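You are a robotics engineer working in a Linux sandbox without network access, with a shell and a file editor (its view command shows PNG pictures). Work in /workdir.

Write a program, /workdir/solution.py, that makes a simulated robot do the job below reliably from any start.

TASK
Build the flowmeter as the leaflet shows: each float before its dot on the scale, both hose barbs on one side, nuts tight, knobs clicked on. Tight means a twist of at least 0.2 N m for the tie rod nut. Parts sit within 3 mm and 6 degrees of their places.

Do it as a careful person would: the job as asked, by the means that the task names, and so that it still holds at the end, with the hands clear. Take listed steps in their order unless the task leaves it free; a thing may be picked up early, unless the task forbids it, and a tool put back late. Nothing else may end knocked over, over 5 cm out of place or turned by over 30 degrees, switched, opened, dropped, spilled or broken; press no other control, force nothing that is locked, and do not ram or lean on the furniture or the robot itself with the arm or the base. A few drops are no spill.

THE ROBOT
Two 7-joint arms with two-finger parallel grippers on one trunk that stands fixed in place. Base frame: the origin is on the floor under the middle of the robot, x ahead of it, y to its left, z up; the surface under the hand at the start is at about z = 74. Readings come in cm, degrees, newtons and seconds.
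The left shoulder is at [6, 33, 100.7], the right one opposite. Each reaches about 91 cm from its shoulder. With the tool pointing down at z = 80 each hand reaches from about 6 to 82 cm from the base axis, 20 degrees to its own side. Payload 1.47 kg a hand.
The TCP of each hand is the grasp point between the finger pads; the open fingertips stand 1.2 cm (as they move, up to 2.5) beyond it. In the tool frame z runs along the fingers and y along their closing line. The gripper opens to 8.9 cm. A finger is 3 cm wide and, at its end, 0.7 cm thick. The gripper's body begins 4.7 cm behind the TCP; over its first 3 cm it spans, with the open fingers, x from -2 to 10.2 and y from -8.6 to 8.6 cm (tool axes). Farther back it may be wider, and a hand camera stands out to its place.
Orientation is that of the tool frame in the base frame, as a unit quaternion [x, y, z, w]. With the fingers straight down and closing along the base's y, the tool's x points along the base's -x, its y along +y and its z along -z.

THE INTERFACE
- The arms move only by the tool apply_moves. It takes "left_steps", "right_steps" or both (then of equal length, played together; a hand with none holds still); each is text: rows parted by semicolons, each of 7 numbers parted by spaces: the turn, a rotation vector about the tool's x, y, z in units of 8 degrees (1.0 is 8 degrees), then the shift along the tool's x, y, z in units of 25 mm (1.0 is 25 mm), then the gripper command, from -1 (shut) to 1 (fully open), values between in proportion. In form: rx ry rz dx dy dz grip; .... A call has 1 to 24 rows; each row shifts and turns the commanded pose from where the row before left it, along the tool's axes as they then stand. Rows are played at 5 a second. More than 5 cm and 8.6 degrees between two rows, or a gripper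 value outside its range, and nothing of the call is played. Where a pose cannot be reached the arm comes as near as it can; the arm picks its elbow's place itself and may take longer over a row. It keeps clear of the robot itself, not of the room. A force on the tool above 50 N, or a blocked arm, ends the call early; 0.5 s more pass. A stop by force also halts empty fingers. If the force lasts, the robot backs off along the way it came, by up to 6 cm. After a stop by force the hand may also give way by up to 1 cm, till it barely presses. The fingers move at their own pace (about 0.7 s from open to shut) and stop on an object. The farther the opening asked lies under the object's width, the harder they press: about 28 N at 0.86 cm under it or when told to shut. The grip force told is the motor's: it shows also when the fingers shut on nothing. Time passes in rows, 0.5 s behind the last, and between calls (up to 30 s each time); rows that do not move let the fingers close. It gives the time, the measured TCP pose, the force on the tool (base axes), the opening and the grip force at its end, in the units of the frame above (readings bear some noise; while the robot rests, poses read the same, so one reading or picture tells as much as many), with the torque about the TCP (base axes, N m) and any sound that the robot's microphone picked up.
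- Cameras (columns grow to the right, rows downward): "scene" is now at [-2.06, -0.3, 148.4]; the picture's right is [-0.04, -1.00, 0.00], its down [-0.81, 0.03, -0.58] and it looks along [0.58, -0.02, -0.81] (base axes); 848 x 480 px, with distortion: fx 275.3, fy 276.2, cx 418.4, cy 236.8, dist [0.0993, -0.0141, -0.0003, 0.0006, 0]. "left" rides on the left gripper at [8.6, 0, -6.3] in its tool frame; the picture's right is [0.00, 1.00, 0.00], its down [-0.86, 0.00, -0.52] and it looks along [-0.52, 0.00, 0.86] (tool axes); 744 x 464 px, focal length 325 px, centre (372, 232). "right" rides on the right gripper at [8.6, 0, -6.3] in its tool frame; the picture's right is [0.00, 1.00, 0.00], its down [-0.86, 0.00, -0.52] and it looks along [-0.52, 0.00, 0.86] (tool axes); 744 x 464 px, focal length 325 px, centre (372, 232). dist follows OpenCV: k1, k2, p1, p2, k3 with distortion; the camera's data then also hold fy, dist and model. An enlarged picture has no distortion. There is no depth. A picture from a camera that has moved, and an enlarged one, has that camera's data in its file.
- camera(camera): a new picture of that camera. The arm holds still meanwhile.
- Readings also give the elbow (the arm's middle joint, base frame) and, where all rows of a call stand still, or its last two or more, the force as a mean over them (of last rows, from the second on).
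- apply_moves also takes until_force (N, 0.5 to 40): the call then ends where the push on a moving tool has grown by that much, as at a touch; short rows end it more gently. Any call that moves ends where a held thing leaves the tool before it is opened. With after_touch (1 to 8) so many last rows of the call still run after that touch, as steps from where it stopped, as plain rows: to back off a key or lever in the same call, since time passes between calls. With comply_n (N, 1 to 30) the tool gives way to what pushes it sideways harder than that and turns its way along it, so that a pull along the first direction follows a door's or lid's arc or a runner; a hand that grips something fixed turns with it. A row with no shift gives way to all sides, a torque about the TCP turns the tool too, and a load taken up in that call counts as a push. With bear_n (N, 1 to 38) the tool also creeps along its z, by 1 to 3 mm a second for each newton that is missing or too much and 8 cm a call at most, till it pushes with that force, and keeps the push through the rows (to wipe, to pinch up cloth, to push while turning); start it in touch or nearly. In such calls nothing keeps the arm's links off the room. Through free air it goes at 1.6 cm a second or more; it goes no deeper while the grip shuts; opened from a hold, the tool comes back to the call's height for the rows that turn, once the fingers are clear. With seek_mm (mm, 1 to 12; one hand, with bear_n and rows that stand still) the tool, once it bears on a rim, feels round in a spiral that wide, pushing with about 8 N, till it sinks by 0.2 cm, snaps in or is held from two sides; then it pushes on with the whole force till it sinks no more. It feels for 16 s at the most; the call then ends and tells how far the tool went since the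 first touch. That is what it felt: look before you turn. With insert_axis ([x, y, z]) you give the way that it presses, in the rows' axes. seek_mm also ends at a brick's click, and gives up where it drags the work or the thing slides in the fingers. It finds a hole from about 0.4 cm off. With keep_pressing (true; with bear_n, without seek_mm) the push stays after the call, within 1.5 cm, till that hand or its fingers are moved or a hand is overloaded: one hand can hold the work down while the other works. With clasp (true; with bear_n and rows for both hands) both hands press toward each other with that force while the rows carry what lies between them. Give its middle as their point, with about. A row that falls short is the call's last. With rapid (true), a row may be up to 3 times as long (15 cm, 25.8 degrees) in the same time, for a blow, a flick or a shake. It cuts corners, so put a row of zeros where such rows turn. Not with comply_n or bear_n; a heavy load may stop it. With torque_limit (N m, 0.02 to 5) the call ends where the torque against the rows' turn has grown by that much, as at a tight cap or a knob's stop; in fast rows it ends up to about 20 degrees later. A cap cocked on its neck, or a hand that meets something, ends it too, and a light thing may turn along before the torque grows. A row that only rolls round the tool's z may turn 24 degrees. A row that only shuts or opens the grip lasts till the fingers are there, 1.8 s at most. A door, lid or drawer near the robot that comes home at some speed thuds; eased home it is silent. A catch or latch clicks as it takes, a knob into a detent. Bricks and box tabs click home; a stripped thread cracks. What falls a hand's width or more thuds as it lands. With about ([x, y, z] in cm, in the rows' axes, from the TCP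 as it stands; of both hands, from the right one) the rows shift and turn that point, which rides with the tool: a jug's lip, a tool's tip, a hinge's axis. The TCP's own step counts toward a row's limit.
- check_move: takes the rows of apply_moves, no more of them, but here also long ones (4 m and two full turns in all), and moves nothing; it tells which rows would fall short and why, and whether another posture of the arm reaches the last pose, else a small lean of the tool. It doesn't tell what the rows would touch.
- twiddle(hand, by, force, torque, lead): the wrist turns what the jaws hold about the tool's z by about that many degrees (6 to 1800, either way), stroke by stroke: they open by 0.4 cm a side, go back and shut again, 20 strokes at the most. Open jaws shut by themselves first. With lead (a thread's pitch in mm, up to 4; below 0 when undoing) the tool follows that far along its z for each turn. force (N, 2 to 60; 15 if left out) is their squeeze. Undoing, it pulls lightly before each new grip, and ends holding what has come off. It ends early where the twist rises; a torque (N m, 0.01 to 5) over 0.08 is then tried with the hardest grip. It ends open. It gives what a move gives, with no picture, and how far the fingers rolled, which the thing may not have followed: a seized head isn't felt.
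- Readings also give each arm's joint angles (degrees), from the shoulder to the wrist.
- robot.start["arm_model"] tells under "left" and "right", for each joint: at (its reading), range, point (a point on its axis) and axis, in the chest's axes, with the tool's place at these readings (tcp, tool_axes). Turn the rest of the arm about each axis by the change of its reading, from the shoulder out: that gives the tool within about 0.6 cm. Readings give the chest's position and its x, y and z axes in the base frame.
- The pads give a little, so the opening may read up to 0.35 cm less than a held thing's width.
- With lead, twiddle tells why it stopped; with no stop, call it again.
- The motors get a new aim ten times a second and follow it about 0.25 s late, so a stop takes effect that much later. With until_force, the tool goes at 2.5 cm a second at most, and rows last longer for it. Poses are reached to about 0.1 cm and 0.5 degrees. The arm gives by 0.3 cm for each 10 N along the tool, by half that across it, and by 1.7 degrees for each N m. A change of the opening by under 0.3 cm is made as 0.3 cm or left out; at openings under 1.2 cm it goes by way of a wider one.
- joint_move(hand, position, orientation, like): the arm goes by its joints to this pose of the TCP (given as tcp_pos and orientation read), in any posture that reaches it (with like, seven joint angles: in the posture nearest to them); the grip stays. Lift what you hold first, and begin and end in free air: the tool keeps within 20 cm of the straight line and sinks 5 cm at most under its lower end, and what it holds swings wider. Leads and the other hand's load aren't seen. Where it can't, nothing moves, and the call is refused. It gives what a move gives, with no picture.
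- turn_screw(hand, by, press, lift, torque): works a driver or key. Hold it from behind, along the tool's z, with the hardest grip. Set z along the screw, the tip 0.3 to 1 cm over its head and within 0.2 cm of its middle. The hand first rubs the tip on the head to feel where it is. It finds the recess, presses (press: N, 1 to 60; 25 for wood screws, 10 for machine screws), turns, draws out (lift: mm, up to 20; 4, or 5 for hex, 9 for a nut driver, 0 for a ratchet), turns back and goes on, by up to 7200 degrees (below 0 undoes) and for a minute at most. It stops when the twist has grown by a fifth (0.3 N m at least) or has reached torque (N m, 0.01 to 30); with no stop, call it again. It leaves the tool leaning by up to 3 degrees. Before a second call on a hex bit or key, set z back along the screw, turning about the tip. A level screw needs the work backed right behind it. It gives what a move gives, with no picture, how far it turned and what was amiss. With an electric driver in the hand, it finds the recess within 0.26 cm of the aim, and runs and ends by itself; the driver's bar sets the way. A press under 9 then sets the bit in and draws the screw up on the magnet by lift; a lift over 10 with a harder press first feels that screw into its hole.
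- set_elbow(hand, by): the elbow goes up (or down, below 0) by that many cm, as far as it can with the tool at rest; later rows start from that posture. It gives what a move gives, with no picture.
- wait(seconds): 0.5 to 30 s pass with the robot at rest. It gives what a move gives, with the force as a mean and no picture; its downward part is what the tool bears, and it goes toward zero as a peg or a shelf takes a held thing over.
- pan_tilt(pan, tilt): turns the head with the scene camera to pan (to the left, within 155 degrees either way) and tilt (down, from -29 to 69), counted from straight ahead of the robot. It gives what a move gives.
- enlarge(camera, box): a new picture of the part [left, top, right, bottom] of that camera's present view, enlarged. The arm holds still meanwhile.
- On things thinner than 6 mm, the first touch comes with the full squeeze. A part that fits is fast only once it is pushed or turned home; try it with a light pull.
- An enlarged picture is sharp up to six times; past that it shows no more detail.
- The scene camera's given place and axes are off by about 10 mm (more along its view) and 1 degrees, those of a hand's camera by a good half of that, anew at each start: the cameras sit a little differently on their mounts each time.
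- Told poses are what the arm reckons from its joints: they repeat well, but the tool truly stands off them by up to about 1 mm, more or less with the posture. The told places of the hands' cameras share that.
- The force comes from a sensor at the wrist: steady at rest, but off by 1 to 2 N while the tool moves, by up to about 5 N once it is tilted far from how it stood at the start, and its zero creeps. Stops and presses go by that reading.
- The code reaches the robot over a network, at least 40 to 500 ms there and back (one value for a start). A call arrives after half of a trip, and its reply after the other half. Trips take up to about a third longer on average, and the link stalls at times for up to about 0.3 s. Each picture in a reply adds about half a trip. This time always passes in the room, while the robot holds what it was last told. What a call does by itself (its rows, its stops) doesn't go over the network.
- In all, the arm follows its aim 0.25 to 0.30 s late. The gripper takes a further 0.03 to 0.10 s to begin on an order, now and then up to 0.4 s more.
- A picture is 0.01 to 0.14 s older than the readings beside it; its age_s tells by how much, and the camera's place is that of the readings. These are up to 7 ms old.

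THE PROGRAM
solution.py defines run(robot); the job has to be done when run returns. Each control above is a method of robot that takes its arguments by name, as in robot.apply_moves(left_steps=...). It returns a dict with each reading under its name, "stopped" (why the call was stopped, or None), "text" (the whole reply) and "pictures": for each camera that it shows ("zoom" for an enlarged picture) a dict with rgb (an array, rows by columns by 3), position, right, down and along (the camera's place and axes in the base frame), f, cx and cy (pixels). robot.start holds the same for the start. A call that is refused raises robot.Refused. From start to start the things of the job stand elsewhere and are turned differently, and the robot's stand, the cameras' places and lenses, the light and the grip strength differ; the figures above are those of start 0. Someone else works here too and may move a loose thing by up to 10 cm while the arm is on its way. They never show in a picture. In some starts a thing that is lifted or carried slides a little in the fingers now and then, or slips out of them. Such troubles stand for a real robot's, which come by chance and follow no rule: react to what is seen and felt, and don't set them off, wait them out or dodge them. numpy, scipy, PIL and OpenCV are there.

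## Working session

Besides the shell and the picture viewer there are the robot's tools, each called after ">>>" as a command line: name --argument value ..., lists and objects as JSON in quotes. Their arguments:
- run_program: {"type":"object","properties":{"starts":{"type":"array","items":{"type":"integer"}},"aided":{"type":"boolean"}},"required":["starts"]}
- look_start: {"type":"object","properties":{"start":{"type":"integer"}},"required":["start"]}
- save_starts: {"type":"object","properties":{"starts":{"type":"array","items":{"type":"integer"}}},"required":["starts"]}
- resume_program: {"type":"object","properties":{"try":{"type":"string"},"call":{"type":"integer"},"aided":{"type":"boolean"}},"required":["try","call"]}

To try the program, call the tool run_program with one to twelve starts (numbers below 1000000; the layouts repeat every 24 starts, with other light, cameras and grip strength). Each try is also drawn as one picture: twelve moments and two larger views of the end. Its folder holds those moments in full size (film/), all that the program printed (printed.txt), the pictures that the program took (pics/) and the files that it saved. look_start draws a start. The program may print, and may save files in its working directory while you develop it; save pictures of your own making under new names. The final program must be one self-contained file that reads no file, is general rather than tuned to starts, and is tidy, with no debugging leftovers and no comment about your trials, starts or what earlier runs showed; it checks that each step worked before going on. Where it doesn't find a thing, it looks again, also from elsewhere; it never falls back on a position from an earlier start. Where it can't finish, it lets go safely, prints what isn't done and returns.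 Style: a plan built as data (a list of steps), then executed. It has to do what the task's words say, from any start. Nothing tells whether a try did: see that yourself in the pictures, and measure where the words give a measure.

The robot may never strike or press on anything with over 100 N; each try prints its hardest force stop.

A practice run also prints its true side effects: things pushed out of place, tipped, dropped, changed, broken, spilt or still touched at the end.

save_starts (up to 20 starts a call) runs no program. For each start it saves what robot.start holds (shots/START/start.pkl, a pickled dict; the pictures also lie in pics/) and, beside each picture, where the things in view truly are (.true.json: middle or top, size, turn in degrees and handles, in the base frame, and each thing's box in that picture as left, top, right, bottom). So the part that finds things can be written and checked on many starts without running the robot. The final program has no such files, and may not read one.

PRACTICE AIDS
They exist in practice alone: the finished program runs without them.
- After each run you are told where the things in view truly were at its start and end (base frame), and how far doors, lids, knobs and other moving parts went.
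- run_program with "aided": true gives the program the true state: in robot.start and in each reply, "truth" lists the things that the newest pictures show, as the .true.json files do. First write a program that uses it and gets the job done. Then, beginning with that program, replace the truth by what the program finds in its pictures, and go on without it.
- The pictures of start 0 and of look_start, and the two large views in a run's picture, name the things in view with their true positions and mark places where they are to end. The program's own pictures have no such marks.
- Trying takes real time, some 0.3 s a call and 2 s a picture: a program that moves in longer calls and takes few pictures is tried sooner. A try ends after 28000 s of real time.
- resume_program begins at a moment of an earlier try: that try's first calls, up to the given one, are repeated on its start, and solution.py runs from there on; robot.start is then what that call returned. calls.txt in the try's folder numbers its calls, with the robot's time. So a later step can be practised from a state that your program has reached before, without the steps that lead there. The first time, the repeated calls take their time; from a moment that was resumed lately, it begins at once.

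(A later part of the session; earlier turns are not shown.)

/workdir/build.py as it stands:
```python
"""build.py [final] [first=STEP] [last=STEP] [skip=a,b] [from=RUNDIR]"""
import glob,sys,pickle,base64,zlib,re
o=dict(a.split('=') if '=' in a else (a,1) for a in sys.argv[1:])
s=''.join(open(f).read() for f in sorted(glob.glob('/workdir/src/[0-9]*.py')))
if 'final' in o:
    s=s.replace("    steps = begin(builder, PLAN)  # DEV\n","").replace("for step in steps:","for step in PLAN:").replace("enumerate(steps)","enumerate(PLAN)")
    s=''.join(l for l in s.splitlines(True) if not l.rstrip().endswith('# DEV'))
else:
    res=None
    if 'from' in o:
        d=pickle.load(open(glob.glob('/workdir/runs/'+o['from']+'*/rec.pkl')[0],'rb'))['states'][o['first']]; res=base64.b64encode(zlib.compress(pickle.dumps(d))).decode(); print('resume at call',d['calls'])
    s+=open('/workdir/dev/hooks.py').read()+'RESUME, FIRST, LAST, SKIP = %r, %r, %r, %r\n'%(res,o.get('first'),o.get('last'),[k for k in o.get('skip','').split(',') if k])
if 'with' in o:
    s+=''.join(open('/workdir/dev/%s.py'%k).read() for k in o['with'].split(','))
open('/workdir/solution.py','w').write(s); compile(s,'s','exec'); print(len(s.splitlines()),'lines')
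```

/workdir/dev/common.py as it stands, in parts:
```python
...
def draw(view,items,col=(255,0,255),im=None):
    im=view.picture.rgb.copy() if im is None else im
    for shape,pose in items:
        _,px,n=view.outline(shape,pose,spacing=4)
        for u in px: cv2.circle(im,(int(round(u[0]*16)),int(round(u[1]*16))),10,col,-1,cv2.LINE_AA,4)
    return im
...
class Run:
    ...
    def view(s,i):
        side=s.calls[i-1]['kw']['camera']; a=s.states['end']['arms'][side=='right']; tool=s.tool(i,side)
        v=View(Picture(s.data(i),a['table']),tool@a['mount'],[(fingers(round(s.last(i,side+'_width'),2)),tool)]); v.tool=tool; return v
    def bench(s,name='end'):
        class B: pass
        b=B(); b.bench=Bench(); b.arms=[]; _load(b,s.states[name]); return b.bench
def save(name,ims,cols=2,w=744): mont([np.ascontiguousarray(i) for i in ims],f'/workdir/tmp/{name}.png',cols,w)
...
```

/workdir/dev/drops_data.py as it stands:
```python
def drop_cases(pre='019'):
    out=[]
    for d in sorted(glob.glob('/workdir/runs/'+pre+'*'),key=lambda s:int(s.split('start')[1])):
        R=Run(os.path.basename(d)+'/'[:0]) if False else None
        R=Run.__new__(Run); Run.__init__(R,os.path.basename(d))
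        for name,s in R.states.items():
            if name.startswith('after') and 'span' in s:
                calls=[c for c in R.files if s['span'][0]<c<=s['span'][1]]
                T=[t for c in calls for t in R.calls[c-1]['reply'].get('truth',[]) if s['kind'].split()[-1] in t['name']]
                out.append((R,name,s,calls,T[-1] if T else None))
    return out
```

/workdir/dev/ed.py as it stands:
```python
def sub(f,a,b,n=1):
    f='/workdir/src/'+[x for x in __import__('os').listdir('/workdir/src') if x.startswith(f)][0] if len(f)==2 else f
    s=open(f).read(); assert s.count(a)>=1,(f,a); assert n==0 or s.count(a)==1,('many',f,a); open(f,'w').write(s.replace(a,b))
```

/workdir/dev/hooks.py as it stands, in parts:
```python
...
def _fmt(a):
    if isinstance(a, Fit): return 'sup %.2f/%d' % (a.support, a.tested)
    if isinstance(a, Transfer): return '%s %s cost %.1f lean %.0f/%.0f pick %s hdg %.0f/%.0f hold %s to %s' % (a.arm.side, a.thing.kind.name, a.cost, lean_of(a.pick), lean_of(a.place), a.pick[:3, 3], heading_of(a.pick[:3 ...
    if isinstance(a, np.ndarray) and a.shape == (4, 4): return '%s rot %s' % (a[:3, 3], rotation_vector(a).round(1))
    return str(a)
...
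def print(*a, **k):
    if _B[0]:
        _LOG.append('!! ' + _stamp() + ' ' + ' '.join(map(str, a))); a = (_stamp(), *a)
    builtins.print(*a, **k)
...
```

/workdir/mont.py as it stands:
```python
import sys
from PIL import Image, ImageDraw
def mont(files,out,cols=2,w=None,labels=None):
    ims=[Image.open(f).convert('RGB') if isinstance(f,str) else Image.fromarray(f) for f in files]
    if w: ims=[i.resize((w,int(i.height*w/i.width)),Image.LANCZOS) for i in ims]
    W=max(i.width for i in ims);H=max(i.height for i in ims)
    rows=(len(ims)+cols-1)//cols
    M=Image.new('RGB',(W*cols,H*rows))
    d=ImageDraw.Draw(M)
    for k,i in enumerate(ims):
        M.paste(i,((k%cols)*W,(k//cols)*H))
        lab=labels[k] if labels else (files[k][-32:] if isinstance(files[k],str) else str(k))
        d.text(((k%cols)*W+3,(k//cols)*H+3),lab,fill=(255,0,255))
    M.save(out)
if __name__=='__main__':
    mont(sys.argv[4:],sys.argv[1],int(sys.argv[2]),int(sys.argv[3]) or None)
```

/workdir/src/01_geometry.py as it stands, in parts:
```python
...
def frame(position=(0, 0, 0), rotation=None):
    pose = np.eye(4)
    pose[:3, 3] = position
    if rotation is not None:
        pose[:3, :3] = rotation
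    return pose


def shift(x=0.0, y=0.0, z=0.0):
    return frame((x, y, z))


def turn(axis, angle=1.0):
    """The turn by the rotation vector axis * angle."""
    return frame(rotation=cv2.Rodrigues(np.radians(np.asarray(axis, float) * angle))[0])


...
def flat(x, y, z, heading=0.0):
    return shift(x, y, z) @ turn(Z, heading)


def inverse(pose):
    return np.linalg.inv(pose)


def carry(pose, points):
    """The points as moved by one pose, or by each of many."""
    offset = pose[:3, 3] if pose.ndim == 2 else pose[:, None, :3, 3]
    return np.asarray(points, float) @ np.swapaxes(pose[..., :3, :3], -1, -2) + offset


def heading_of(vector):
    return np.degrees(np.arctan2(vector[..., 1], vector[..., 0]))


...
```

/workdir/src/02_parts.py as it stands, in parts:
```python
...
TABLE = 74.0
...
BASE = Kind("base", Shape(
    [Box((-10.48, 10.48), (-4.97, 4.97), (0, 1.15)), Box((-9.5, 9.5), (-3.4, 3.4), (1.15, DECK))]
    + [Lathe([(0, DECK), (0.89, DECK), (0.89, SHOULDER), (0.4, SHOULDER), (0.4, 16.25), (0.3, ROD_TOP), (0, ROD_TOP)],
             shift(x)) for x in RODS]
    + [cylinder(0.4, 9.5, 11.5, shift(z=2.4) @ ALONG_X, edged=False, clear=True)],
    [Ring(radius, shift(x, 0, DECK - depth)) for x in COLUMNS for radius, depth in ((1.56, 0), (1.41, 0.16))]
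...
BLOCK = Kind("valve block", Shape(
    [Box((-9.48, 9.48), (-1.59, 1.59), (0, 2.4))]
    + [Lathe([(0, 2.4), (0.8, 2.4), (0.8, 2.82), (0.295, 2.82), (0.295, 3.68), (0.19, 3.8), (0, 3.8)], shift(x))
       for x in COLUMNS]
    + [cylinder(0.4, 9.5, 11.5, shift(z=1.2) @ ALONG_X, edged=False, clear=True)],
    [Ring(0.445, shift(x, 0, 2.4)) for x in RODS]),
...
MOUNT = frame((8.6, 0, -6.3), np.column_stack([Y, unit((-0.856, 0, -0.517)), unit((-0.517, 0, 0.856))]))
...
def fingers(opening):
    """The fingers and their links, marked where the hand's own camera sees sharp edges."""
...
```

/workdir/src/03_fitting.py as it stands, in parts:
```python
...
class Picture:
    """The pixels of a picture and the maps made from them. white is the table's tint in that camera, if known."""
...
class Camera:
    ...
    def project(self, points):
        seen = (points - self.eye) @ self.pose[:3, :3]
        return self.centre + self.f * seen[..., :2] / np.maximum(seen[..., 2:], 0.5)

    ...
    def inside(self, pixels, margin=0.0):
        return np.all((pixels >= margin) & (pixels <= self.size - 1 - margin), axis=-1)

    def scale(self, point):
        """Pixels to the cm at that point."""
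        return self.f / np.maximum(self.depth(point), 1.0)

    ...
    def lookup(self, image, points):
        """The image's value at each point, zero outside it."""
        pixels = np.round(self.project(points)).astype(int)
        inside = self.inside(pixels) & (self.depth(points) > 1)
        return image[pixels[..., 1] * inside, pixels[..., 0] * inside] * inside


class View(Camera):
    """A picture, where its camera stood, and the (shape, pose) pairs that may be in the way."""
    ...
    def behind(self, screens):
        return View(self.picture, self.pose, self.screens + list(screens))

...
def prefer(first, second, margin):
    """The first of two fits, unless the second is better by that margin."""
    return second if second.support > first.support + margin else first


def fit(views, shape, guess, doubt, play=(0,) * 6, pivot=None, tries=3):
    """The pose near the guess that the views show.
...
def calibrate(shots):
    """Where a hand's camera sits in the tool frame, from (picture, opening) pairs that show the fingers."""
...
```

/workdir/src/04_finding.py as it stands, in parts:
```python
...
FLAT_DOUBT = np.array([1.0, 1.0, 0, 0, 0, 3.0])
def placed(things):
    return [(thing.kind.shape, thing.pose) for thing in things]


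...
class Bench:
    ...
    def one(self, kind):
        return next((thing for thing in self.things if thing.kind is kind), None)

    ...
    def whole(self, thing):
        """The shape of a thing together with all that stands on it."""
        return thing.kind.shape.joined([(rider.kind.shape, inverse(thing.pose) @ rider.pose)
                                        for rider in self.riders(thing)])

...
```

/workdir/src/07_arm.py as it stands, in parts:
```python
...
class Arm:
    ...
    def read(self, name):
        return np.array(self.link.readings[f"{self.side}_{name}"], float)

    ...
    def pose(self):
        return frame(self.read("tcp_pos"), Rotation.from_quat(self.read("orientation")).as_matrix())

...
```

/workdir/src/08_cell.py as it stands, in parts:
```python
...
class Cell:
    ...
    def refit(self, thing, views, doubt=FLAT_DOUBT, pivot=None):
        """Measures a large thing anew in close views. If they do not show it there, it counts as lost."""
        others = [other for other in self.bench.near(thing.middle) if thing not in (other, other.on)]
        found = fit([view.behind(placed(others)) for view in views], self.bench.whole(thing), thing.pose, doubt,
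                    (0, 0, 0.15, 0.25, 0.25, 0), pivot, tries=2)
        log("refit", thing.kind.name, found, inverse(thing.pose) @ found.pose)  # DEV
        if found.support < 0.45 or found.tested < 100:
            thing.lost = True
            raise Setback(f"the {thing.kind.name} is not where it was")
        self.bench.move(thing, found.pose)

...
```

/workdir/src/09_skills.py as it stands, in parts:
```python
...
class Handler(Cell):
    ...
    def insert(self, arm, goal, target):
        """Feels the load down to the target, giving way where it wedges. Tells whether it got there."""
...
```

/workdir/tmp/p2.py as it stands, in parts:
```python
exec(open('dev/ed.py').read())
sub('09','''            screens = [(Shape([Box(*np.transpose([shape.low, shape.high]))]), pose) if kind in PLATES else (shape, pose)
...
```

>>> run_program --starts '[82]'

```text
start 82: the program ran to its end; ended at 1451 s after 591 calls; force stops 0; side effects: none; picture: runs/020_start82/film.png
truly, at the start (base frame, cm): flowmeter base middle [57.3, -13.0, 82.2], turned 138.0 degrees; seal cup middle [53.5, -46.0, 75.1], turned 66.0 degrees; flow tube middle [66.1, 16.9, 80.7], turned -91.0 degrees; blue float middle [75.1, 22.7, 75.1], turned 127.0 degrees; float stop middle [45.7, 10.1, 74.9], turned 118.0 degrees; seal cup middle [73.2, -11.0, 75.1], turned 2.0 degrees; flow tube middle [66.0, 10.4, 80.7], turned -91.0 degrees; red float middle [47.5, 32.9, 75.1], turned -82.0 degrees; float stop middle [81.9, 22.1, 74.9], turned 149.0 degrees; seal cup middle [47.8, -56.7, 75.1], turned 74.0 degrees; flow tube middle [65.9, 3.9, 80.7], turned -91.0 degrees; gold float middle [52.0, 22.7, 75.1], turned -15.0 degrees; float stop middle [59.6, 28.9, 74.9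], turned 149.0 degrees; scale plate middle [64.8, -33.2, 79.9], turned -87.0 degrees; tube guard middle [59.2, -33.6, 79.9], turned -87.0 degrees; valve block middle [73.0, 4.3, 75.9], turned -89.0 degrees
truly, at the end (base frame, cm): flowmeter base middle [57.3, -13.0, 82.2], turned 137.0 degrees; flow tube middle [54.9, -10.8, 81.8], turned 17.0 degrees; seal cup middle [54.9, -10.8, 77.3], turned 112.0 degrees; flow tube middle [57.7, -13.3, 81.8], turned 17.0 degrees; seal cup middle [60.5, -15.9, 77.3], turned -133.0 degrees; gold float middle [54.9, -10.8, 80.3], turned -117.0 degrees; scale plate middle [55.9, -15.4, 81.5], turned 138.0 degrees; tube guard middle [59.6, -11.4, 81.5], turned 137.0 degrees; valve block middle [57.0, -12.7, 89.2], turned 137.0 degrees; tie rod nut middle [51.8, -7.9, 90.4], turned 119.0 degrees; tie rod nut middle [63.6, -18.7, 90.4], turned -79.0 degrees; valve knob middle [60.5, -15.9, 91.0], turned -161.0 degrees; valve knob middle [54.9, -10.7, 91.0], turned -85.0 degrees; valve knob middle [57.7, -13.3, 91.0], turned -37.0 degrees
valve block: the valve block does not go in
The flowmeter is built.
```

View /workdir/runs/020_start82/film.png

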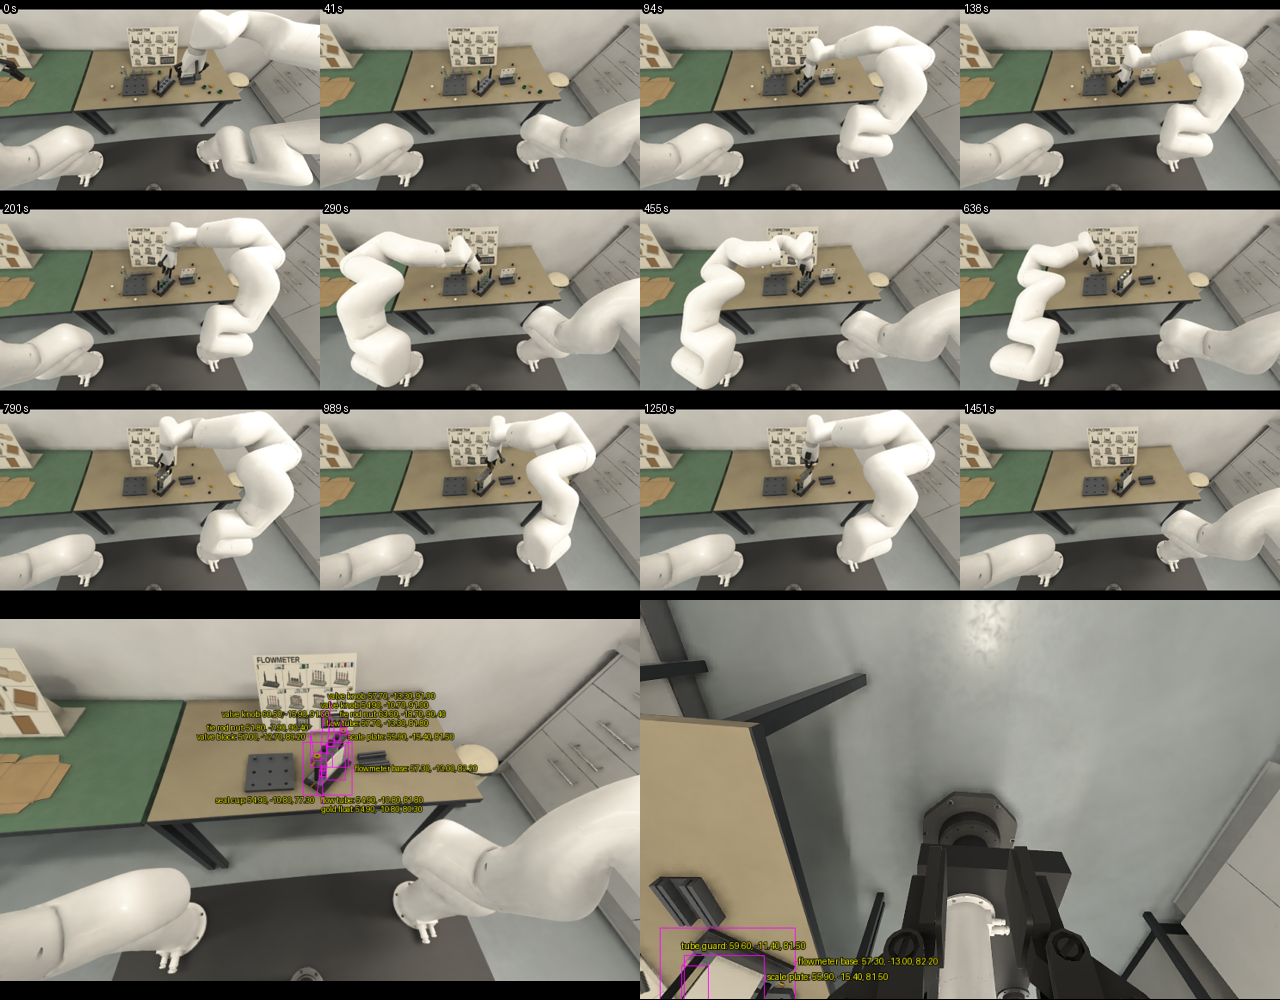

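```bash
cd /workdir; cp -r src old/src_020; cp solution.py old/solution_020.py; ls runs/020_start82; cat runs/020_start82/printed.txt; tail -150 runs/020_start82/calls.txt | cut -c1-200 | head -5; ls runs/020_start82/pics | wc -l
```

```text
calls.txt
film
film.png
pics
printed.txt
solution.py
valve block: the valve block does not go in
The flowmeter is built.
442 1183.0 s twiddle
443 1184.0 s apply_moves
444 1208.1 s twiddle
445 1209.2 s apply_moves
446 1211.1 s apply_moves
254
```

```bash
cd /workdir; python build.py "last=valve block"
```

```text
2605 lines
```

>>> run_program --starts '[82]'

```text
start 82: the program ran to its end; ended at 722 s after 346 calls; force stops 0; side effects: none; picture: runs/021_start82/film.png
truly, at the start (base frame, cm): flowmeter base middle [57.3, -13.0, 82.2], turned 138.0 degrees; seal cup middle [53.5, -46.0, 75.1], turned 66.0 degrees; flow tube middle [66.1, 16.9, 80.7], turned -91.0 degrees; blue float middle [75.1, 22.7, 75.1], turned 127.0 degrees; float stop middle [45.7, 10.1, 74.9], turned 118.0 degrees; seal cup middle [73.2, -11.0, 75.1], turned 2.0 degrees; flow tube middle [66.0, 10.4, 80.7], turned -91.0 degrees; red float middle [47.5, 32.9, 75.1], turned -82.0 degrees; float stop middle [81.9, 22.1, 74.9], turned 149.0 degrees; seal cup middle [47.8, -56.7, 75.1], turned 74.0 degrees; flow tube middle [65.9, 3.9, 80.7], turned -91.0 degrees; gold float middle [52.0, 22.7, 75.1], turned -15.0 degrees; float stop middle [59.6, 28.9, 74.9], turned 149.0 degrees; scale plate middle [64.8, -33.2, 79.9], turned -87.0 degrees; tube guard middle [59.2, -33.6, 79.9], turned -87.0 degrees; valve block middle [73.0, 4.3, 75.9], turned -89.0 degrees
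truly, at the end (base frame, cm): flowmeter base middle [57.3, -12.9, 82.2], turned 137.0 degrees; flow tube middle [54.8, -10.7, 81.8], turned 33.0 degrees; float stop middle [60.4, -15.8, 87.3], turned 61.0 degrees; seal cup middle [54.8, -10.6, 77.3], turned 111.0 degrees; flow tube middle [57.7, -13.3, 81.8], turned 17.0 degrees; float stop middle [54.9, -10.7, 87.3], turned 106.0 degrees; flow tube middle [60.4, -15.8, 81.8], turned -163.0 degrees; gold float middle [54.8, -10.6, 80.3], turned 2.0 degrees; float stop middle [57.7, -13.3, 87.3], turned 106.0 degrees; scale plate middle [55.9, -15.3, 81.5], turned 137.0 degrees; tube guard middle [59.6, -11.3, 81.5], turned 137.0 degrees; valve block middle [57.0, -12.6, 89.2], turned 137.0 degrees; tie rod nut middle [47.1, -30.5, 74.7], turned 123.0 degrees; tie rod nut middle [54.3, -52.0, 74.7], turned -59.0 degrees; valve knob middle [63.8, -44.9, 74.9], turned 166.0 degrees; valve knob middle [81.1, -43.4, 74.9], turned -103.0 degrees
[37 88s] seal cup 2: the fingers did not close on the seal cup
[346 722s] The flowmeter is built.
[346 722s] END cpu 101
```

```bash
cd /workdir; awk 'NR>300 && NR<440' runs/020_start82/calls.txt | tr '\n' ';' | sed 's/apply_moves/m/g' | cut -c1-3000; echo; ls runs/020_start82/pics | tr '\n' ' ' | sed 's/[0-9]*_[a-z]*.json //g' | cut -c1-2600; grep -A40 "== valve block" runs/021_start82/log.txt | cut -c1-200
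```

```text
301 648.0 s m;302 648.1 s camera;303 648.3 s enlarge;304 652.6 s m;305 655.3 s m;306 656.5 s m;307 659.2 s m;308 665.9 s m;309 667.0 s m;310 668.2 s set_elbow;311 674.6 s m;312 677.4 s m;313 677.5 s camera;314 678.8 s m;315 681.3 s m;316 682.2 s m;317 683.9 s m;318 685.9 s m;319 691.4 s m;320 695.3 s m;321 695.4 s camera;322 695.7 s enlarge;323 702.5 s m;324 703.6 s m;325 705.8 s m;326 707.4 s m;327 708.6 s set_elbow;328 711.2 s m;329 711.3 s camera;330 711.5 s enlarge;331 716.3 s m;332 717.4 s m;333 718.3 s m;334 719.1 s m;335 721.2 s m;336 722.7 s m;337 723.7 s set_elbow;338 726.3 s m;339 726.4 s camera;340 726.6 s enlarge;341 734.2 s m;342 735.3 s m;343 737.3 s m;344 738.8 s m;345 739.7 s set_elbow;346 742.4 s m;347 742.5 s camera;348 742.7 s enlarge;349 750.0 s m;350 751.0 s m;351 752.6 s m;352 754.2 s m;353 755.2 s set_elbow;354 756.6 s m;355 756.7 s camera;356 756.9 s enlarge;357 764.1 s m;358 765.2 s m;359 766.0 s m;360 767.0 s m;361 767.9 s m;362 769.5 s m;363 770.8 s m;364 771.8 s set_elbow;365 774.4 s m;366 774.5 s camera;367 774.7 s enlarge;368 779.5 s m;369 780.6 s m;370 782.3 s m;371 783.6 s m;372 784.9 s m;373 785.1 s camera;374 785.4 s enlarge;375 790.2 s m;376 791.3 s m;377 792.2 s m;378 793.1 s m;379 795.1 s m;380 796.5 s m;381 797.9 s m;382 798.0 s camera;383 798.2 s enlarge;384 803.5 s m;385 804.6 s m;386 805.5 s m;387 806.4 s m;388 807.3 s m;389 809.3 s m;390 810.8 s m;391 813.4 s m;392 813.5 s camera;393 813.7 s enlarge;394 819.2 s m;395 820.2 s m;396 823.9 s m;397 824.8 s m;398 830.0 s m;399 831.1 s m;400 832.9 s m;401 833.1 s camera;402 837.4 s m;403 837.6 s enlarge;404 839.0 s m;405 841.7 s m;406 842.8 s m;407 844.5 s m;408 850.0 s m;409 850.9 s m;410 851.1 s camera;411 851.2 s enlarge;412 855.4 s m;413 857.4 s m;414 866.1 s twiddle;415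 867.1 s m;416 927.7 s twiddle;417 928.6 s m;418 988.8 s twiddle;419 989.7 s m;420 1013.8 s twiddle;421 1014.9 s m;422 1016.8 s m;423 1017.0 s enlarge;424 1020.0 s m;425 1020.1 s enlarge;426 1021.7 s m;427 1024.2 s m;428 1025.4 s m;429 1028.0 s m;430 1032.4 s m;431 1032.5 s camera;432 1032.7 s enlarge;433 1037.5 s m;434 1038.5 s m;435 1039.3 s m;436 1040.2 s m;437 1042.1 s m;438 1059.4 s twiddle;439 1060.3 s m;

000_left.png 000_right.png 000_scene.png 001_left.png 003_zoom.png 004_right.png 006_zoom.png 013_right.png 015_right.png 020_left.png 027_zoom.png 036_right.png 037_zoom.png 044_zoom.png 047_zoom.png 058_right.png 059_zoom.png 069_zoom.png 073_zoom.png 082_right.png 083_zoom.png 090_zoom.png 094_right.png 095_zoom.png 103_right.png 104_zoom.png 113_zoom.png 115_right.png 116_zoom.png 124_right.png 125_zoom.png 134_zoom.png 140_left.png 141_zoom.png 152_left.png 153_zoom.png 159_zoom.png 162_zoom.png 171_left.png 172_zoom.png 180_zoom.png 183_zoom.png 191_left.png 192_zoom.png 197_zoom.png 200_zoom.png 207_left.png 208_zoom.png 214_zoom.png 220_zoom.png 228_right.png 229_zoom.png 235_zoom.png 238_zoom.png 246_left.png 247_zoom.png 256_zoom.png 258_zoom.png 266_left.png 267_zoom.png 274_zoom.png 281_right.png 288_right.png 289_zoom.png 308_right.png 309_right.png 312_right.png 319_right.png 320_zoom.png 333_right.png 334_right.png 339_left.png 348_left.png 349_zoom.png 360_right.png 368_right.png 369_zoom.png 377_right.png 378_zoom.png 387_right.png 388_zoom.png 395_right.png 396_zoom.png 404_right.png 405_zoom.png 415_right.png 416_zoom.png 422_right.png 423_zoom.png 432_right.png 433_zoom.png 442_right.png 443_zoom.png 452_right.png 454_zoom.png 461_right.png 462_zoom.png 476_zoom.png 478_zoom.png 484_right.png 485_zoom.png 503_zoom.png 505_zoom.png 514_right.png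 515_zoom.png 523_right.png 524_zoom.png 530_right.png 531_zoom.png 537_right.png 538_zoom.png 555_zoom.png 557_zoom.png 564_right.png 565_zoom.png 571_right.png 572_zoom.png 590_zoom.png 592_zoom.png 601_right.png 602_zoom.png 611_zoom.png 622_right.png 623_zoom.png 629_right.png 630_zoom.png 649_zoom.png 
== valve block  call 305  t 614 cpu 89
   [308 624s] refit valve block sup 0.90/380 [ 0.09  0.7  -0.14] rot [-0.   0.1 -0. ]
   [308 624s] plan left valve block cost 5.5 lean 15/15 pick [72.93  5.72 77.01] hdg 92/-90 hold [0.43 0.   3.14] to [45.25  7.59 77.14]
   [315 646s] refit valve block sup 0.89/423 [ 0.23 -0.02  0.01] rot [ 0.   0.1 -0.4]
   [315 646s] plan left valve block cost 4.4 lean 15/15 pick [72.91  5.49 76.97] hdg 91/90 hold [0.41 0.   3.09] to [45.25 10.41 77.09]
   [318 653s] grip valve block 3.2 28.2 [ 1.1  0.1 -0.1]
   [319 655s] route 99 [np.float64(5.0), np.float64(5.7), np.float64(5.7)]
   [322 659s] hold valve block sup 0.88/992 [ 0.01 -0.    0.03] rot [-0.   0.3  0.2]
   [322 659s] hold valve block sup 0.88/992 [ 0.01 -0.    0.03] rot [-0.1  0.3  0.2]
   [324 666s]   felt [ 0.05 -0.02 -0.05] [-0.2  0.2  1.1]
   [330 685s] refit valve block sup 0.94/444 [-0.16  0.04 -0.14] rot [ 0.  -0.1  0.1]
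   [330 685s] plan right valve block cost 1.5 lean 0/0 pick [45.33 10.15 76.67] hdg -90/137 hold [0.   0.   2.78] to [ 57.66 -13.19  90.01]
   [333 690s] grip valve block 3.2 27.5 [ 0.8 -0.4  0.2]
   [334 692s] route 99 [np.float64(5.5), np.float64(21.4), np.float64(21.4)]
   [338 701s] hold valve block sup 0.90/960 [0.01 0.03 0.03] rot [ 0.2 -0.4  0. ]
   [338 701s] hold valve block sup 0.91/961 [0.01 0.03 0.02] rot [ 0.2 -0.5  0. ]
   [338 701s] refit base sup 0.72/881 [ 0.1  -0.06 -0.07] rot [-0.1 -0.2 -0.2]
   [343 718s]   felt [ 0.01 -0.08  0.14] [0.1 0.2 1.1]
   [346 722s] verify valve block sup 0.94/478 [-0.01  0.03  0.1 ] rot [-0.1 -0.7  0.1]
!! [346 722s] The flowmeter is built.
!! [346 722s] END cpu 101
```

```bash
cd /workdir; python - <<'E'
import cv2,sys
sys.path.insert(0,'.')
from mont import mont
n=['360_right','368_right','369_zoom','378_zoom','433_zoom','443_zoom']
mont([cv2.imread('runs/020_start82/pics/%s.png'%k)[...,::-1].copy() for k in n],'tmp/a.png',2,744)
E
```

```text
(no output)
```

View /workdir/tmp/a.png

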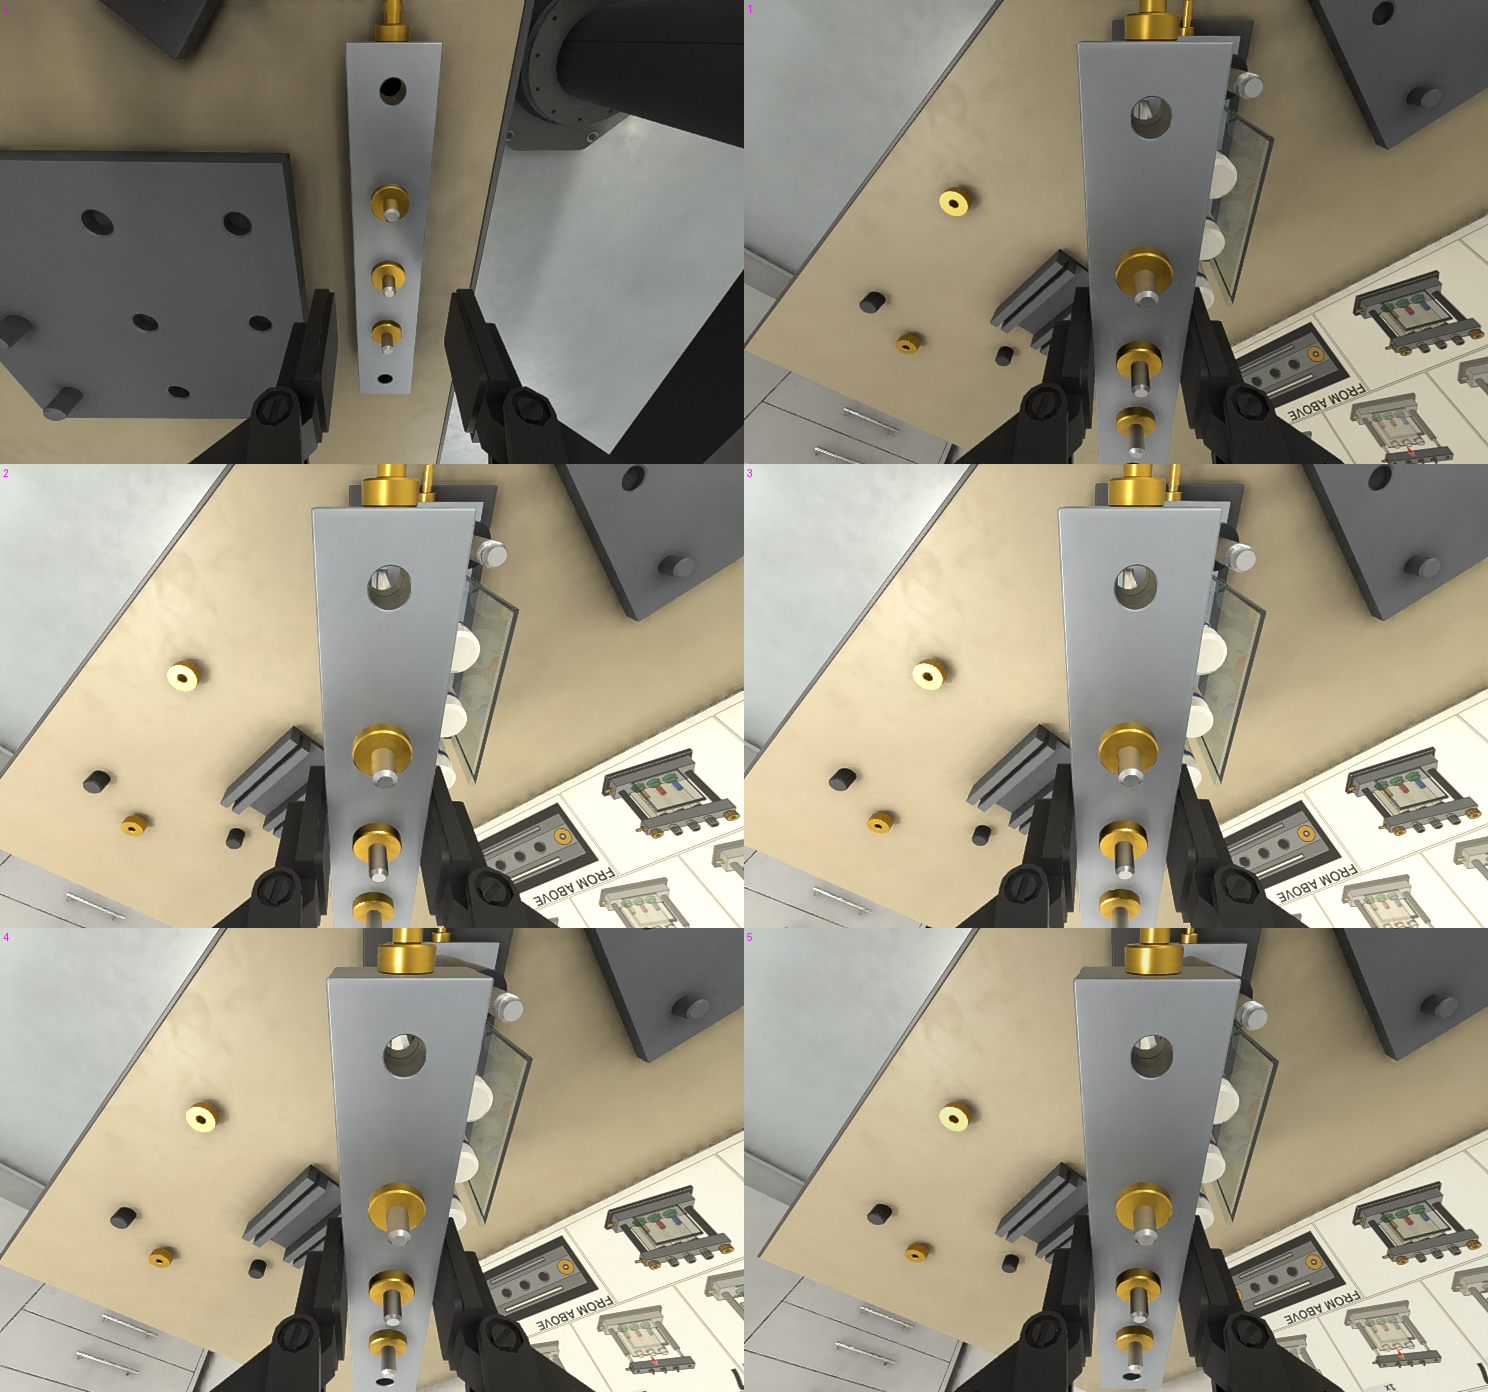

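```bash
cd /workdir; cat runs/020_start82/pics/368_right.json | head -c 600; cat > dev/t14.py <<'E'
exec(open('/workdir/dev/fake.py').read())
D='/workdir/runs/020_start82/pics/'
def dat(n):
    j=json.load(open(D+n+'.json')); j['rgb']=cv2.imread(D+n+'.png')[...,::-1]; return j
def told(j): return frame(j['position'],np.column_stack([j['right'],j['down'],j['along']]))
w=Picture(dat('004_right')); z=Picture(dat('006_zoom'),w.table)
mount,s=calibrate([(w,8.87),(z,3.5)]); print(s,inverse(MOUNT)@mount)
base=flat(57.65,-13.3,TABLE,137.3)
for a,b in (('368_right','369_zoom'),('377_right','378_zoom'),('387_right','388_zoom'),('395_right','396_zoom'),('404_right','405_zoom'),('415_right','416_zoom'),('422_right','423_zoom'),('432_right','433_zoom'),('442_right','443_zoom')):
    tool=told(dat(a))@inverse(MOUNT)
    V=[View(Picture(dat(n),w.table),tool@mount,[(fingers(3.2),tool)]) for n in (a,b)]
    rigid=tool@shift(0,0,2.8)@turn(X,180)
    pivot=frame(carry(tool,1.7*Z),rigid[:3,:3])
    F=[fit(V,BLOCK.shape,rigid,(al,0,up,0,an,0),(0,.05,0,.7,0,.3),pivot,6) for al,up,an in((.3,.3,4),(.6,1,8),(1,1.2,20))]
    print(a,[(round(f.support,2),_fmt(inverse(rigid)@f.pose)) for f in F]); print('   in base',_fmt(inverse(base)@max(F,key=lambda f:f.support).pose))
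E
python dev/t14.py
```

```text
{"position": [48.8, -10.37, 101.6], "right": [0.6727, 0.7399, -0.0065], "down": [0.6344, -0.5723, 0.5197], "along": [0.3807, -0.3538, -0.8544], "f": 325.4, "cx": 372.0, "cy": 232.0, "age_s": 0.101}0.9752473507038749 [[ 1.    -0.     0.    -0.802]
 [ 0.     1.    -0.013 -0.253]
 [-0.     0.013  1.    -1.273]
 [ 0.     0.     0.     1.   ]]
368_right [(np.float64(0.91), '[0.004 0.035 0.027] rot [ 0.2 -0.5 -0. ]'), (np.float64(0.91), '[0.006 0.034 0.025] rot [ 0.2 -0.5 -0. ]'), (np.float64(0.91), '[0.005 0.035 0.028] rot [ 0.2 -0.5 -0. ]')]
   in base [-0.133  3.88  18.552] rot [ 0.5 -0.3  0.4]
377_right [(np.float64(0.91), '[-0.014  0.028  0.002] rot [ 0.  -0.6 -0.1]'), (np.float64(0.92), '[-0.021  0.025 -0.017] rot [-0.  -0.8 -0. ]'), (np.float64(0.91), '[0.001 0.034 0.025] rot [ 0.  -0.5 -0.1]')]
   in base [-0.03   3.911 18.316] rot [ 0.2 -0.   0.6]
387_right [(np.float64(0.9), '[-0.032  0.025 -0.006] rot [-0.1 -0.9 -0.1]'), (np.float64(0.91), '[ 0.035  0.033 -0.   ] rot [-0.  -1.4  0. ]'), (np.float64(0.89), '[-0.033  0.028 -0.002] rot [-0.1 -0.8 -0.1]')]
   in base [-0.005  3.872 18.356] rot [ 0.3 -0.   0.4]
395_right [(np.float64(0.91), '[0.035 0.037 0.024] rot [-0.  -1.3  0. ]'), (np.float64(0.9), '[0.033 0.037 0.026] rot [-0.  -1.3  0. ]'), (np.float64(0.9), '[0.032 0.038 0.026] rot [ 0.  -1.3  0. ]')]
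   in base [-0.082  3.866 18.226] rot [ 0.7  0.  -0.2]
404_right [(np.float64(0.91), '[ 0.042  0.035 -0.172] rot [ 0.2 -1.9 -0. ]'), (np.float64(0.92), '[ 0.055  0.036 -0.165] rot [ 0.3 -1.9 -0. ]'), (np.float64(0.91), '[ 0.041  0.035 -0.173] rot [ 0.2 -1.9 -0. ]')]
   in base [-0.168  3.854 18.05 ] rot [ 0.9 -0.2 -0.2]
415_right [(np.float64(0.91), '[ 0.054  0.034 -0.169] rot [ 0.3 -2.3 -0. ]'), (np.float64(0.91), '[ 0.062  0.033 -0.171] rot [ 0.2 -2.4 -0. ]'), (np.float64(0.91), '[ 0.055  0.033 -0.169] rot [ 0.2 -2.3 -0. ]')]
   in base [-0.161  3.85  18.227] rot [ 0.6 -0.1  0.2]
422_right [(np.float64(0.89), '[ 0.069  0.038 -0.164] rot [ 0.3 -3.2 -0. ]'), (np.float64(0.89), '[ 0.071  0.038 -0.166] rot [ 0.3 -3.2 -0. ]'), (np.float64(0.89), '[ 0.07   0.038 -0.165] rot [ 0.3 -3.2 -0. ]')]
   in base [-0.212  3.792 18.329] rot [ 0.7 -0.3  0.2]
432_right [(np.float64(0.92), '[ 0.088  0.037 -0.166] rot [-0.1 -4.6  0. ]'), (np.float64(0.92), '[ 0.089  0.037 -0.167] rot [-0.1 -4.6  0. ]'), (np.float64(0.92), '[ 0.099  0.029 -0.193] rot [-0.2 -4.8  0. ]')]
   in base [-0.16   3.812 18.328] rot [ 0.1 -0.4  0.4]
442_right [(np.float64(0.91), '[ 0.097  0.037 -0.168] rot [-0.1 -5.2  0. ]'), (np.float64(0.91), '[ 0.098  0.037 -0.167] rot [-0.1 -5.2  0. ]'), (np.float64(0.91), '[ 0.098  0.037 -0.169] rot [-0.1 -5.2  0. ]')]
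   in base [ 0.19   3.881 18.422] rot [ 0.5 -0.2 -0.2]
```

```bash
cd /workdir; cat >> dev/t14.py <<'E'
R=Run('021_start82'); B=R.bench('valve block'); bs=B.one(BASE); whole=B.whole(bs); print(_fmt(bs.pose)); ims=[]
for a,b in (('368_right','369_zoom'),('377_right','378_zoom'),('387_right','388_zoom'),('395_right','396_zoom'),('404_right','405_zoom'),('415_right','416_zoom'),('422_right','423_zoom'),('432_right','433_zoom'),('442_right','443_zoom')):
    tool=told(dat(a))@inverse(MOUNT)
    V=[View(Picture(dat(n),w.table),tool@mount,[(fingers(3.2),tool)]) for n in (a,b)]
    rigid=tool@shift(0,0,2.8)@turn(X,180); pivot=frame(carry(tool,1.7*Z),rigid[:3,:3])
    h=fit(V,BLOCK.shape,rigid,(.6,0,1,0,8,0),(0,.05,0,.7,0,.3),pivot,6).pose
    V=[v.behind([(BLOCK.shape,h)]) for v in V]
    F=[fit(V,whole,base@shift(dx),FLAT_DOUBT,(0,0,.15,.25,.25,0),None,2) for dx in (-.3,0,.3)]
    print(a,[(round(float(f.support),2),f.tested,_fmt(inverse(base)@f.pose)) for f in F])
    if a in('368_right','442_right'): ims.append(draw(V[1],[(whole,F[1].pose)]))
save('a',ims)
E
python dev/t14.py | tail -10
```

```text
[ 57.679 -13.263  73.938] rot [ -0.2   0.3 137.3]
368_right [(0.67, 905, '[-0.173 -0.011 -0.159] rot [0.2 0.1 0.1]'), (0.76, 927, '[ 0.164  0.031 -0.027] rot [ 0.1 -0.5  0.4]'), (0.72, 843, '[-0.189 -0.064 -0.293] rot [0.2 0.1 0.2]')]
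377_right [(0.77, 926, '[ 0.182  0.06  -0.058] rot [ 0.1 -0.5  0.5]'), (0.73, 929, '[-0.054  0.004 -0.204] rot [0.2 0.2 0.2]'), (0.77, 925, '[ 0.188  0.066 -0.048] rot [ 0.1 -0.5  0.5]')]
387_right [(0.76, 926, '[ 0.158  0.054 -0.057] rot [ 0.1 -0.5  0.4]'), (0.76, 926, '[ 0.158  0.054 -0.056] rot [ 0.1 -0.5  0.4]'), (0.76, 926, '[ 0.158  0.054 -0.056] rot [ 0.1 -0.5  0.4]')]
395_right [(0.76, 948, '[ 0.177  0.056 -0.044] rot [ 0.1 -0.5  0.5]'), (0.77, 948, '[ 0.177  0.056 -0.045] rot [ 0.1 -0.5  0.5]'), (0.76, 948, '[ 0.178  0.056 -0.044] rot [ 0.1 -0.5  0.5]')]
404_right [(0.76, 969, '[ 0.156  0.045 -0.03 ] rot [ 0.1 -0.5  0.6]'), (0.76, 968, '[ 0.16   0.055 -0.026] rot [ 0.1 -0.5  0.5]'), (0.76, 967, '[ 0.158  0.046 -0.034] rot [ 0.1 -0.5  0.5]')]
415_right [(0.76, 962, '[ 0.189  0.045 -0.045] rot [ 0.1 -0.5  0.5]'), (0.76, 962, '[ 0.189  0.045 -0.044] rot [ 0.1 -0.5  0.5]'), (0.76, 962, '[ 0.189  0.045 -0.046] rot [ 0.1 -0.5  0.5]')]
422_right [(0.77, 935, '[ 0.154  0.003 -0.01 ] rot [ 0.1 -0.5  0.5]'), (0.77, 929, '[0.153 0.006 0.001] rot [ 0.1 -0.5  0.5]'), (0.77, 935, '[ 0.154  0.002 -0.011] rot [ 0.1 -0.5  0.4]')]
432_right [(0.78, 849, '[ 0.144  0.052 -0.037] rot [ 0.1 -0.4  0.4]'), (0.78, 848, '[ 0.144  0.051 -0.039] rot [ 0.1 -0.4  0.4]'), (0.78, 849, '[ 0.144  0.051 -0.037] rot [ 0.1 -0.4  0.4]')]
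442_right [(0.68, 852, '[ 0.036 -0.002 -0.142] rot [ 0.1 -0.4  0.4]'), (0.79, 852, '[ 0.171  0.036 -0.055] rot [ 0.1 -0.5  0.4]'), (0.79, 852, '[ 0.171  0.037 -0.054] rot [ 0.1 -0.5  0.4]')]
```

View /workdir/tmp/a.png

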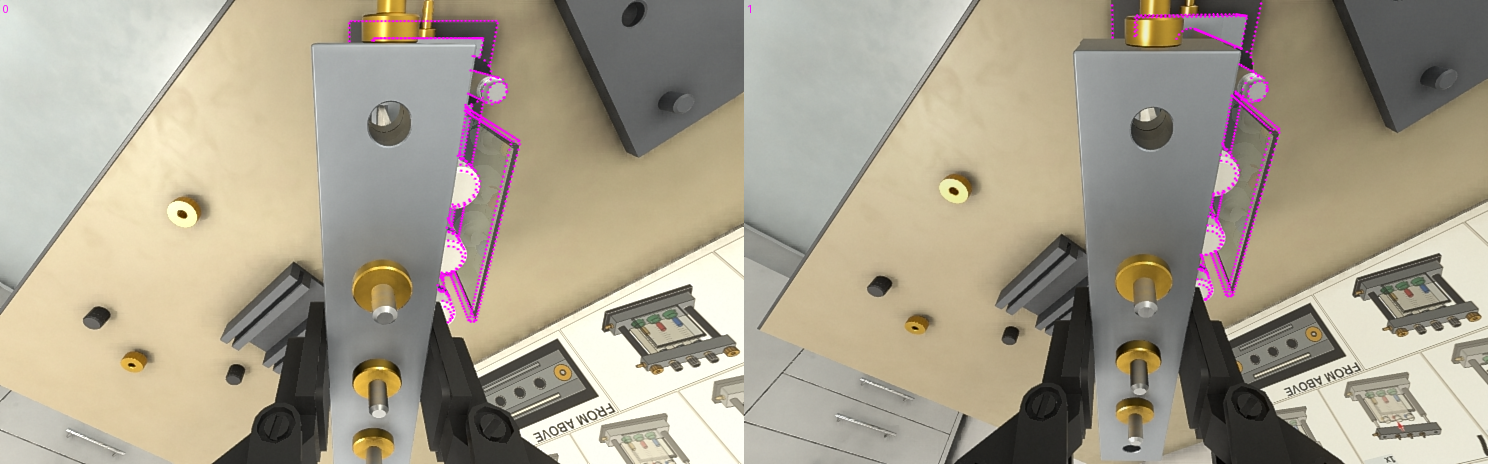

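```bash
cd /workdir; cat > tmp/e.py <<'E'
exec(open('dev/ed.py').read())
sub('08','''        found = fit([view.behind(placed(others)) for view in views], self.bench.whole(thing), thing.pose, doubt,
                    (0, 0, 0.15, 0.25, 0.25, 0), pivot, tries=2)
''','''        views, shape = [view.behind(placed(others)) for view in views], self.bench.whole(thing)
        level = flat(*thing.pose[:2, 3], TABLE, heading_of(thing.pose[:3, 0]))
        found = prefer(*(fit(views, shape, guess, doubt, (0, 0, 0.15, 0.25, 0.25, 0), pivot, tries=2)
                         for guess in (level, thing.pose)), 0)
''')
E
python tmp/e.py
cat > dev/t15.py <<'E'
exec(open('/workdir/dev/fake.py').read()); exec(open('/workdir/dev/drops_data.py').read())
C=drop_cases(); ims=[]
for k,(R,name,s,calls,T) in enumerate(C):
    c=np.array(T['centre']); V=[R.view(x) for x in calls]
    v=max(V,key=lambda v:v.scale(c)*v.inside(v.project(c),60)*(v.lookup(v.colours,c[None])[0]>0)); p=v.project(c).astype(int); h=int(11*v.scale(c))
    im=cv2.copyMakeBorder(v.picture.rgb,h,h,h,h,cv2.BORDER_CONSTANT)[p[1]:p[1]+2*h,p[0]:p[0]+2*h]
    ims.append(cv2.resize(im,(260,260)))
    print(k,os.path.basename(R.dir),s['kind'],s['span'],'tilt',T['tilt'],c,'from hand %.1f'%np.linalg.norm((c-s['near'])[:2]),'last mid %.1f'%np.linalg.norm((c-carry(s['last'],_KINDS[s['kind']].shape.middle))[:2]))
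save('a',ims,6,260)
E
python dev/t15.py
```

```text
0 019_start96 scale plate (185, 194) tilt 0 [45.8 -8.  79.3] from hand 0.3 last mid 2.2
1 019_start96 valve block (203, 215) tilt 14 [42.5 -3.2 77.7] from hand 2.0 last mid 1.2
2 019_start98 scale plate (208, 218) tilt 0 [51.5  5.2 81.5] from hand 1.9 last mid 0.1
3 019_start98 valve block (226, 234) tilt 16 [50.9  7.1 78.2] from hand 5.9 last mid 5.8
4 019_start99 tube guard (133, 143) tilt 0 [47.5 -5.4 79.3] from hand 3.2 last mid 5.1
5 019_start99 scale plate (156, 164) tilt 0 [56.3  1.7 81.5] from hand 1.9 last mid 0.1
6 019_start99 valve block (172, 182) tilt 8 [43.3  0.1 76.8] from hand 3.1 last mid 2.8
7 019_start100 scale plate (216, 225) tilt 22 [53.8  1.  80.2] from hand 3.8 last mid 5.6
8 019_start100 valve block (237, 247) tilt 0 [56.1 14.7 75.9] from hand 2.9 last mid 3.7
9 019_start102 scale plate (164, 175) tilt 9 [ 48.9 -10.5  82.2] from hand 1.9 last mid 0.3
10 019_start102 valve block (190, 200) tilt 5 [ 37.7 -10.3  76.5] from hand 3.1 last mid 2.4
11 019_start103 tube guard (331, 342) tilt 0 [ 62.8 -31.5  79.9] from hand 2.8 last mid 4.8
12 019_start103 scale plate (352, 362) tilt 72 [ 56.5 -12.7  77.2] from hand 1.4 last mid 0.5
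13 019_start106 scale plate (160, 170) tilt 90 [ 48.4 -22.1  74.2] from hand 5.2 last mid 5.2
14 019_start109 tube guard (155, 166) tilt 97 [47.9  1.3 74.9] from hand 6.6 last mid 7.0
15 019_start109 scale plate (176, 186) tilt 105 [ 54.9 -21.7  75.6] from hand 12.3 last mid 12.9
16 019_start109 valve block (194, 205) tilt 9 [44.4  8.  76.1] from hand 12.4 last mid 12.2
17 019_start111 scale plate (162, 172) tilt 90 [ 46.8 -22.3  74.2] from hand 2.1 last mid 3.9
18 019_start111 valve block (184, 193) tilt 8 [ 44.4 -14.7  76.1] from hand 3.9 last mid 4.9
19 019_start112 tube guard (134, 142) tilt 21 [ 46.2 -41.6  80.2] from hand 0.5 last mid 2.3
20 019_start112 scale plate (150, 158) tilt 75 [ 46.2 -57.6  76.2] from hand 6.5 last mid 8.1
21 019_start112 valve block (168, 176) tilt 90 [ 40.4 -31.6  75.6] from hand 4.2 last mid 4.0
22 019_start116 tube guard (151, 159) tilt 86 [ 50.5 -26.2  76.1] from hand 6.7 last mid 5.5
23 019_start116 scale plate (167, 175) tilt 90 [ 62.4 -25.9  75.6] from hand 4.5 last mid 6.3
24 019_start116 valve block (184, 192) tilt 0 [ 43.  -12.6  75.9] from hand 2.6 last mid 2.1
25 019_start119 scale plate (162, 170) tilt 8 [ 53.4 -14.   82.2] from hand 2.2 last mid 0.3
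26 019_start119 valve block (180, 188) tilt 90 [60.3 -8.1 75.6] from hand 8.0 last mid 7.4
```

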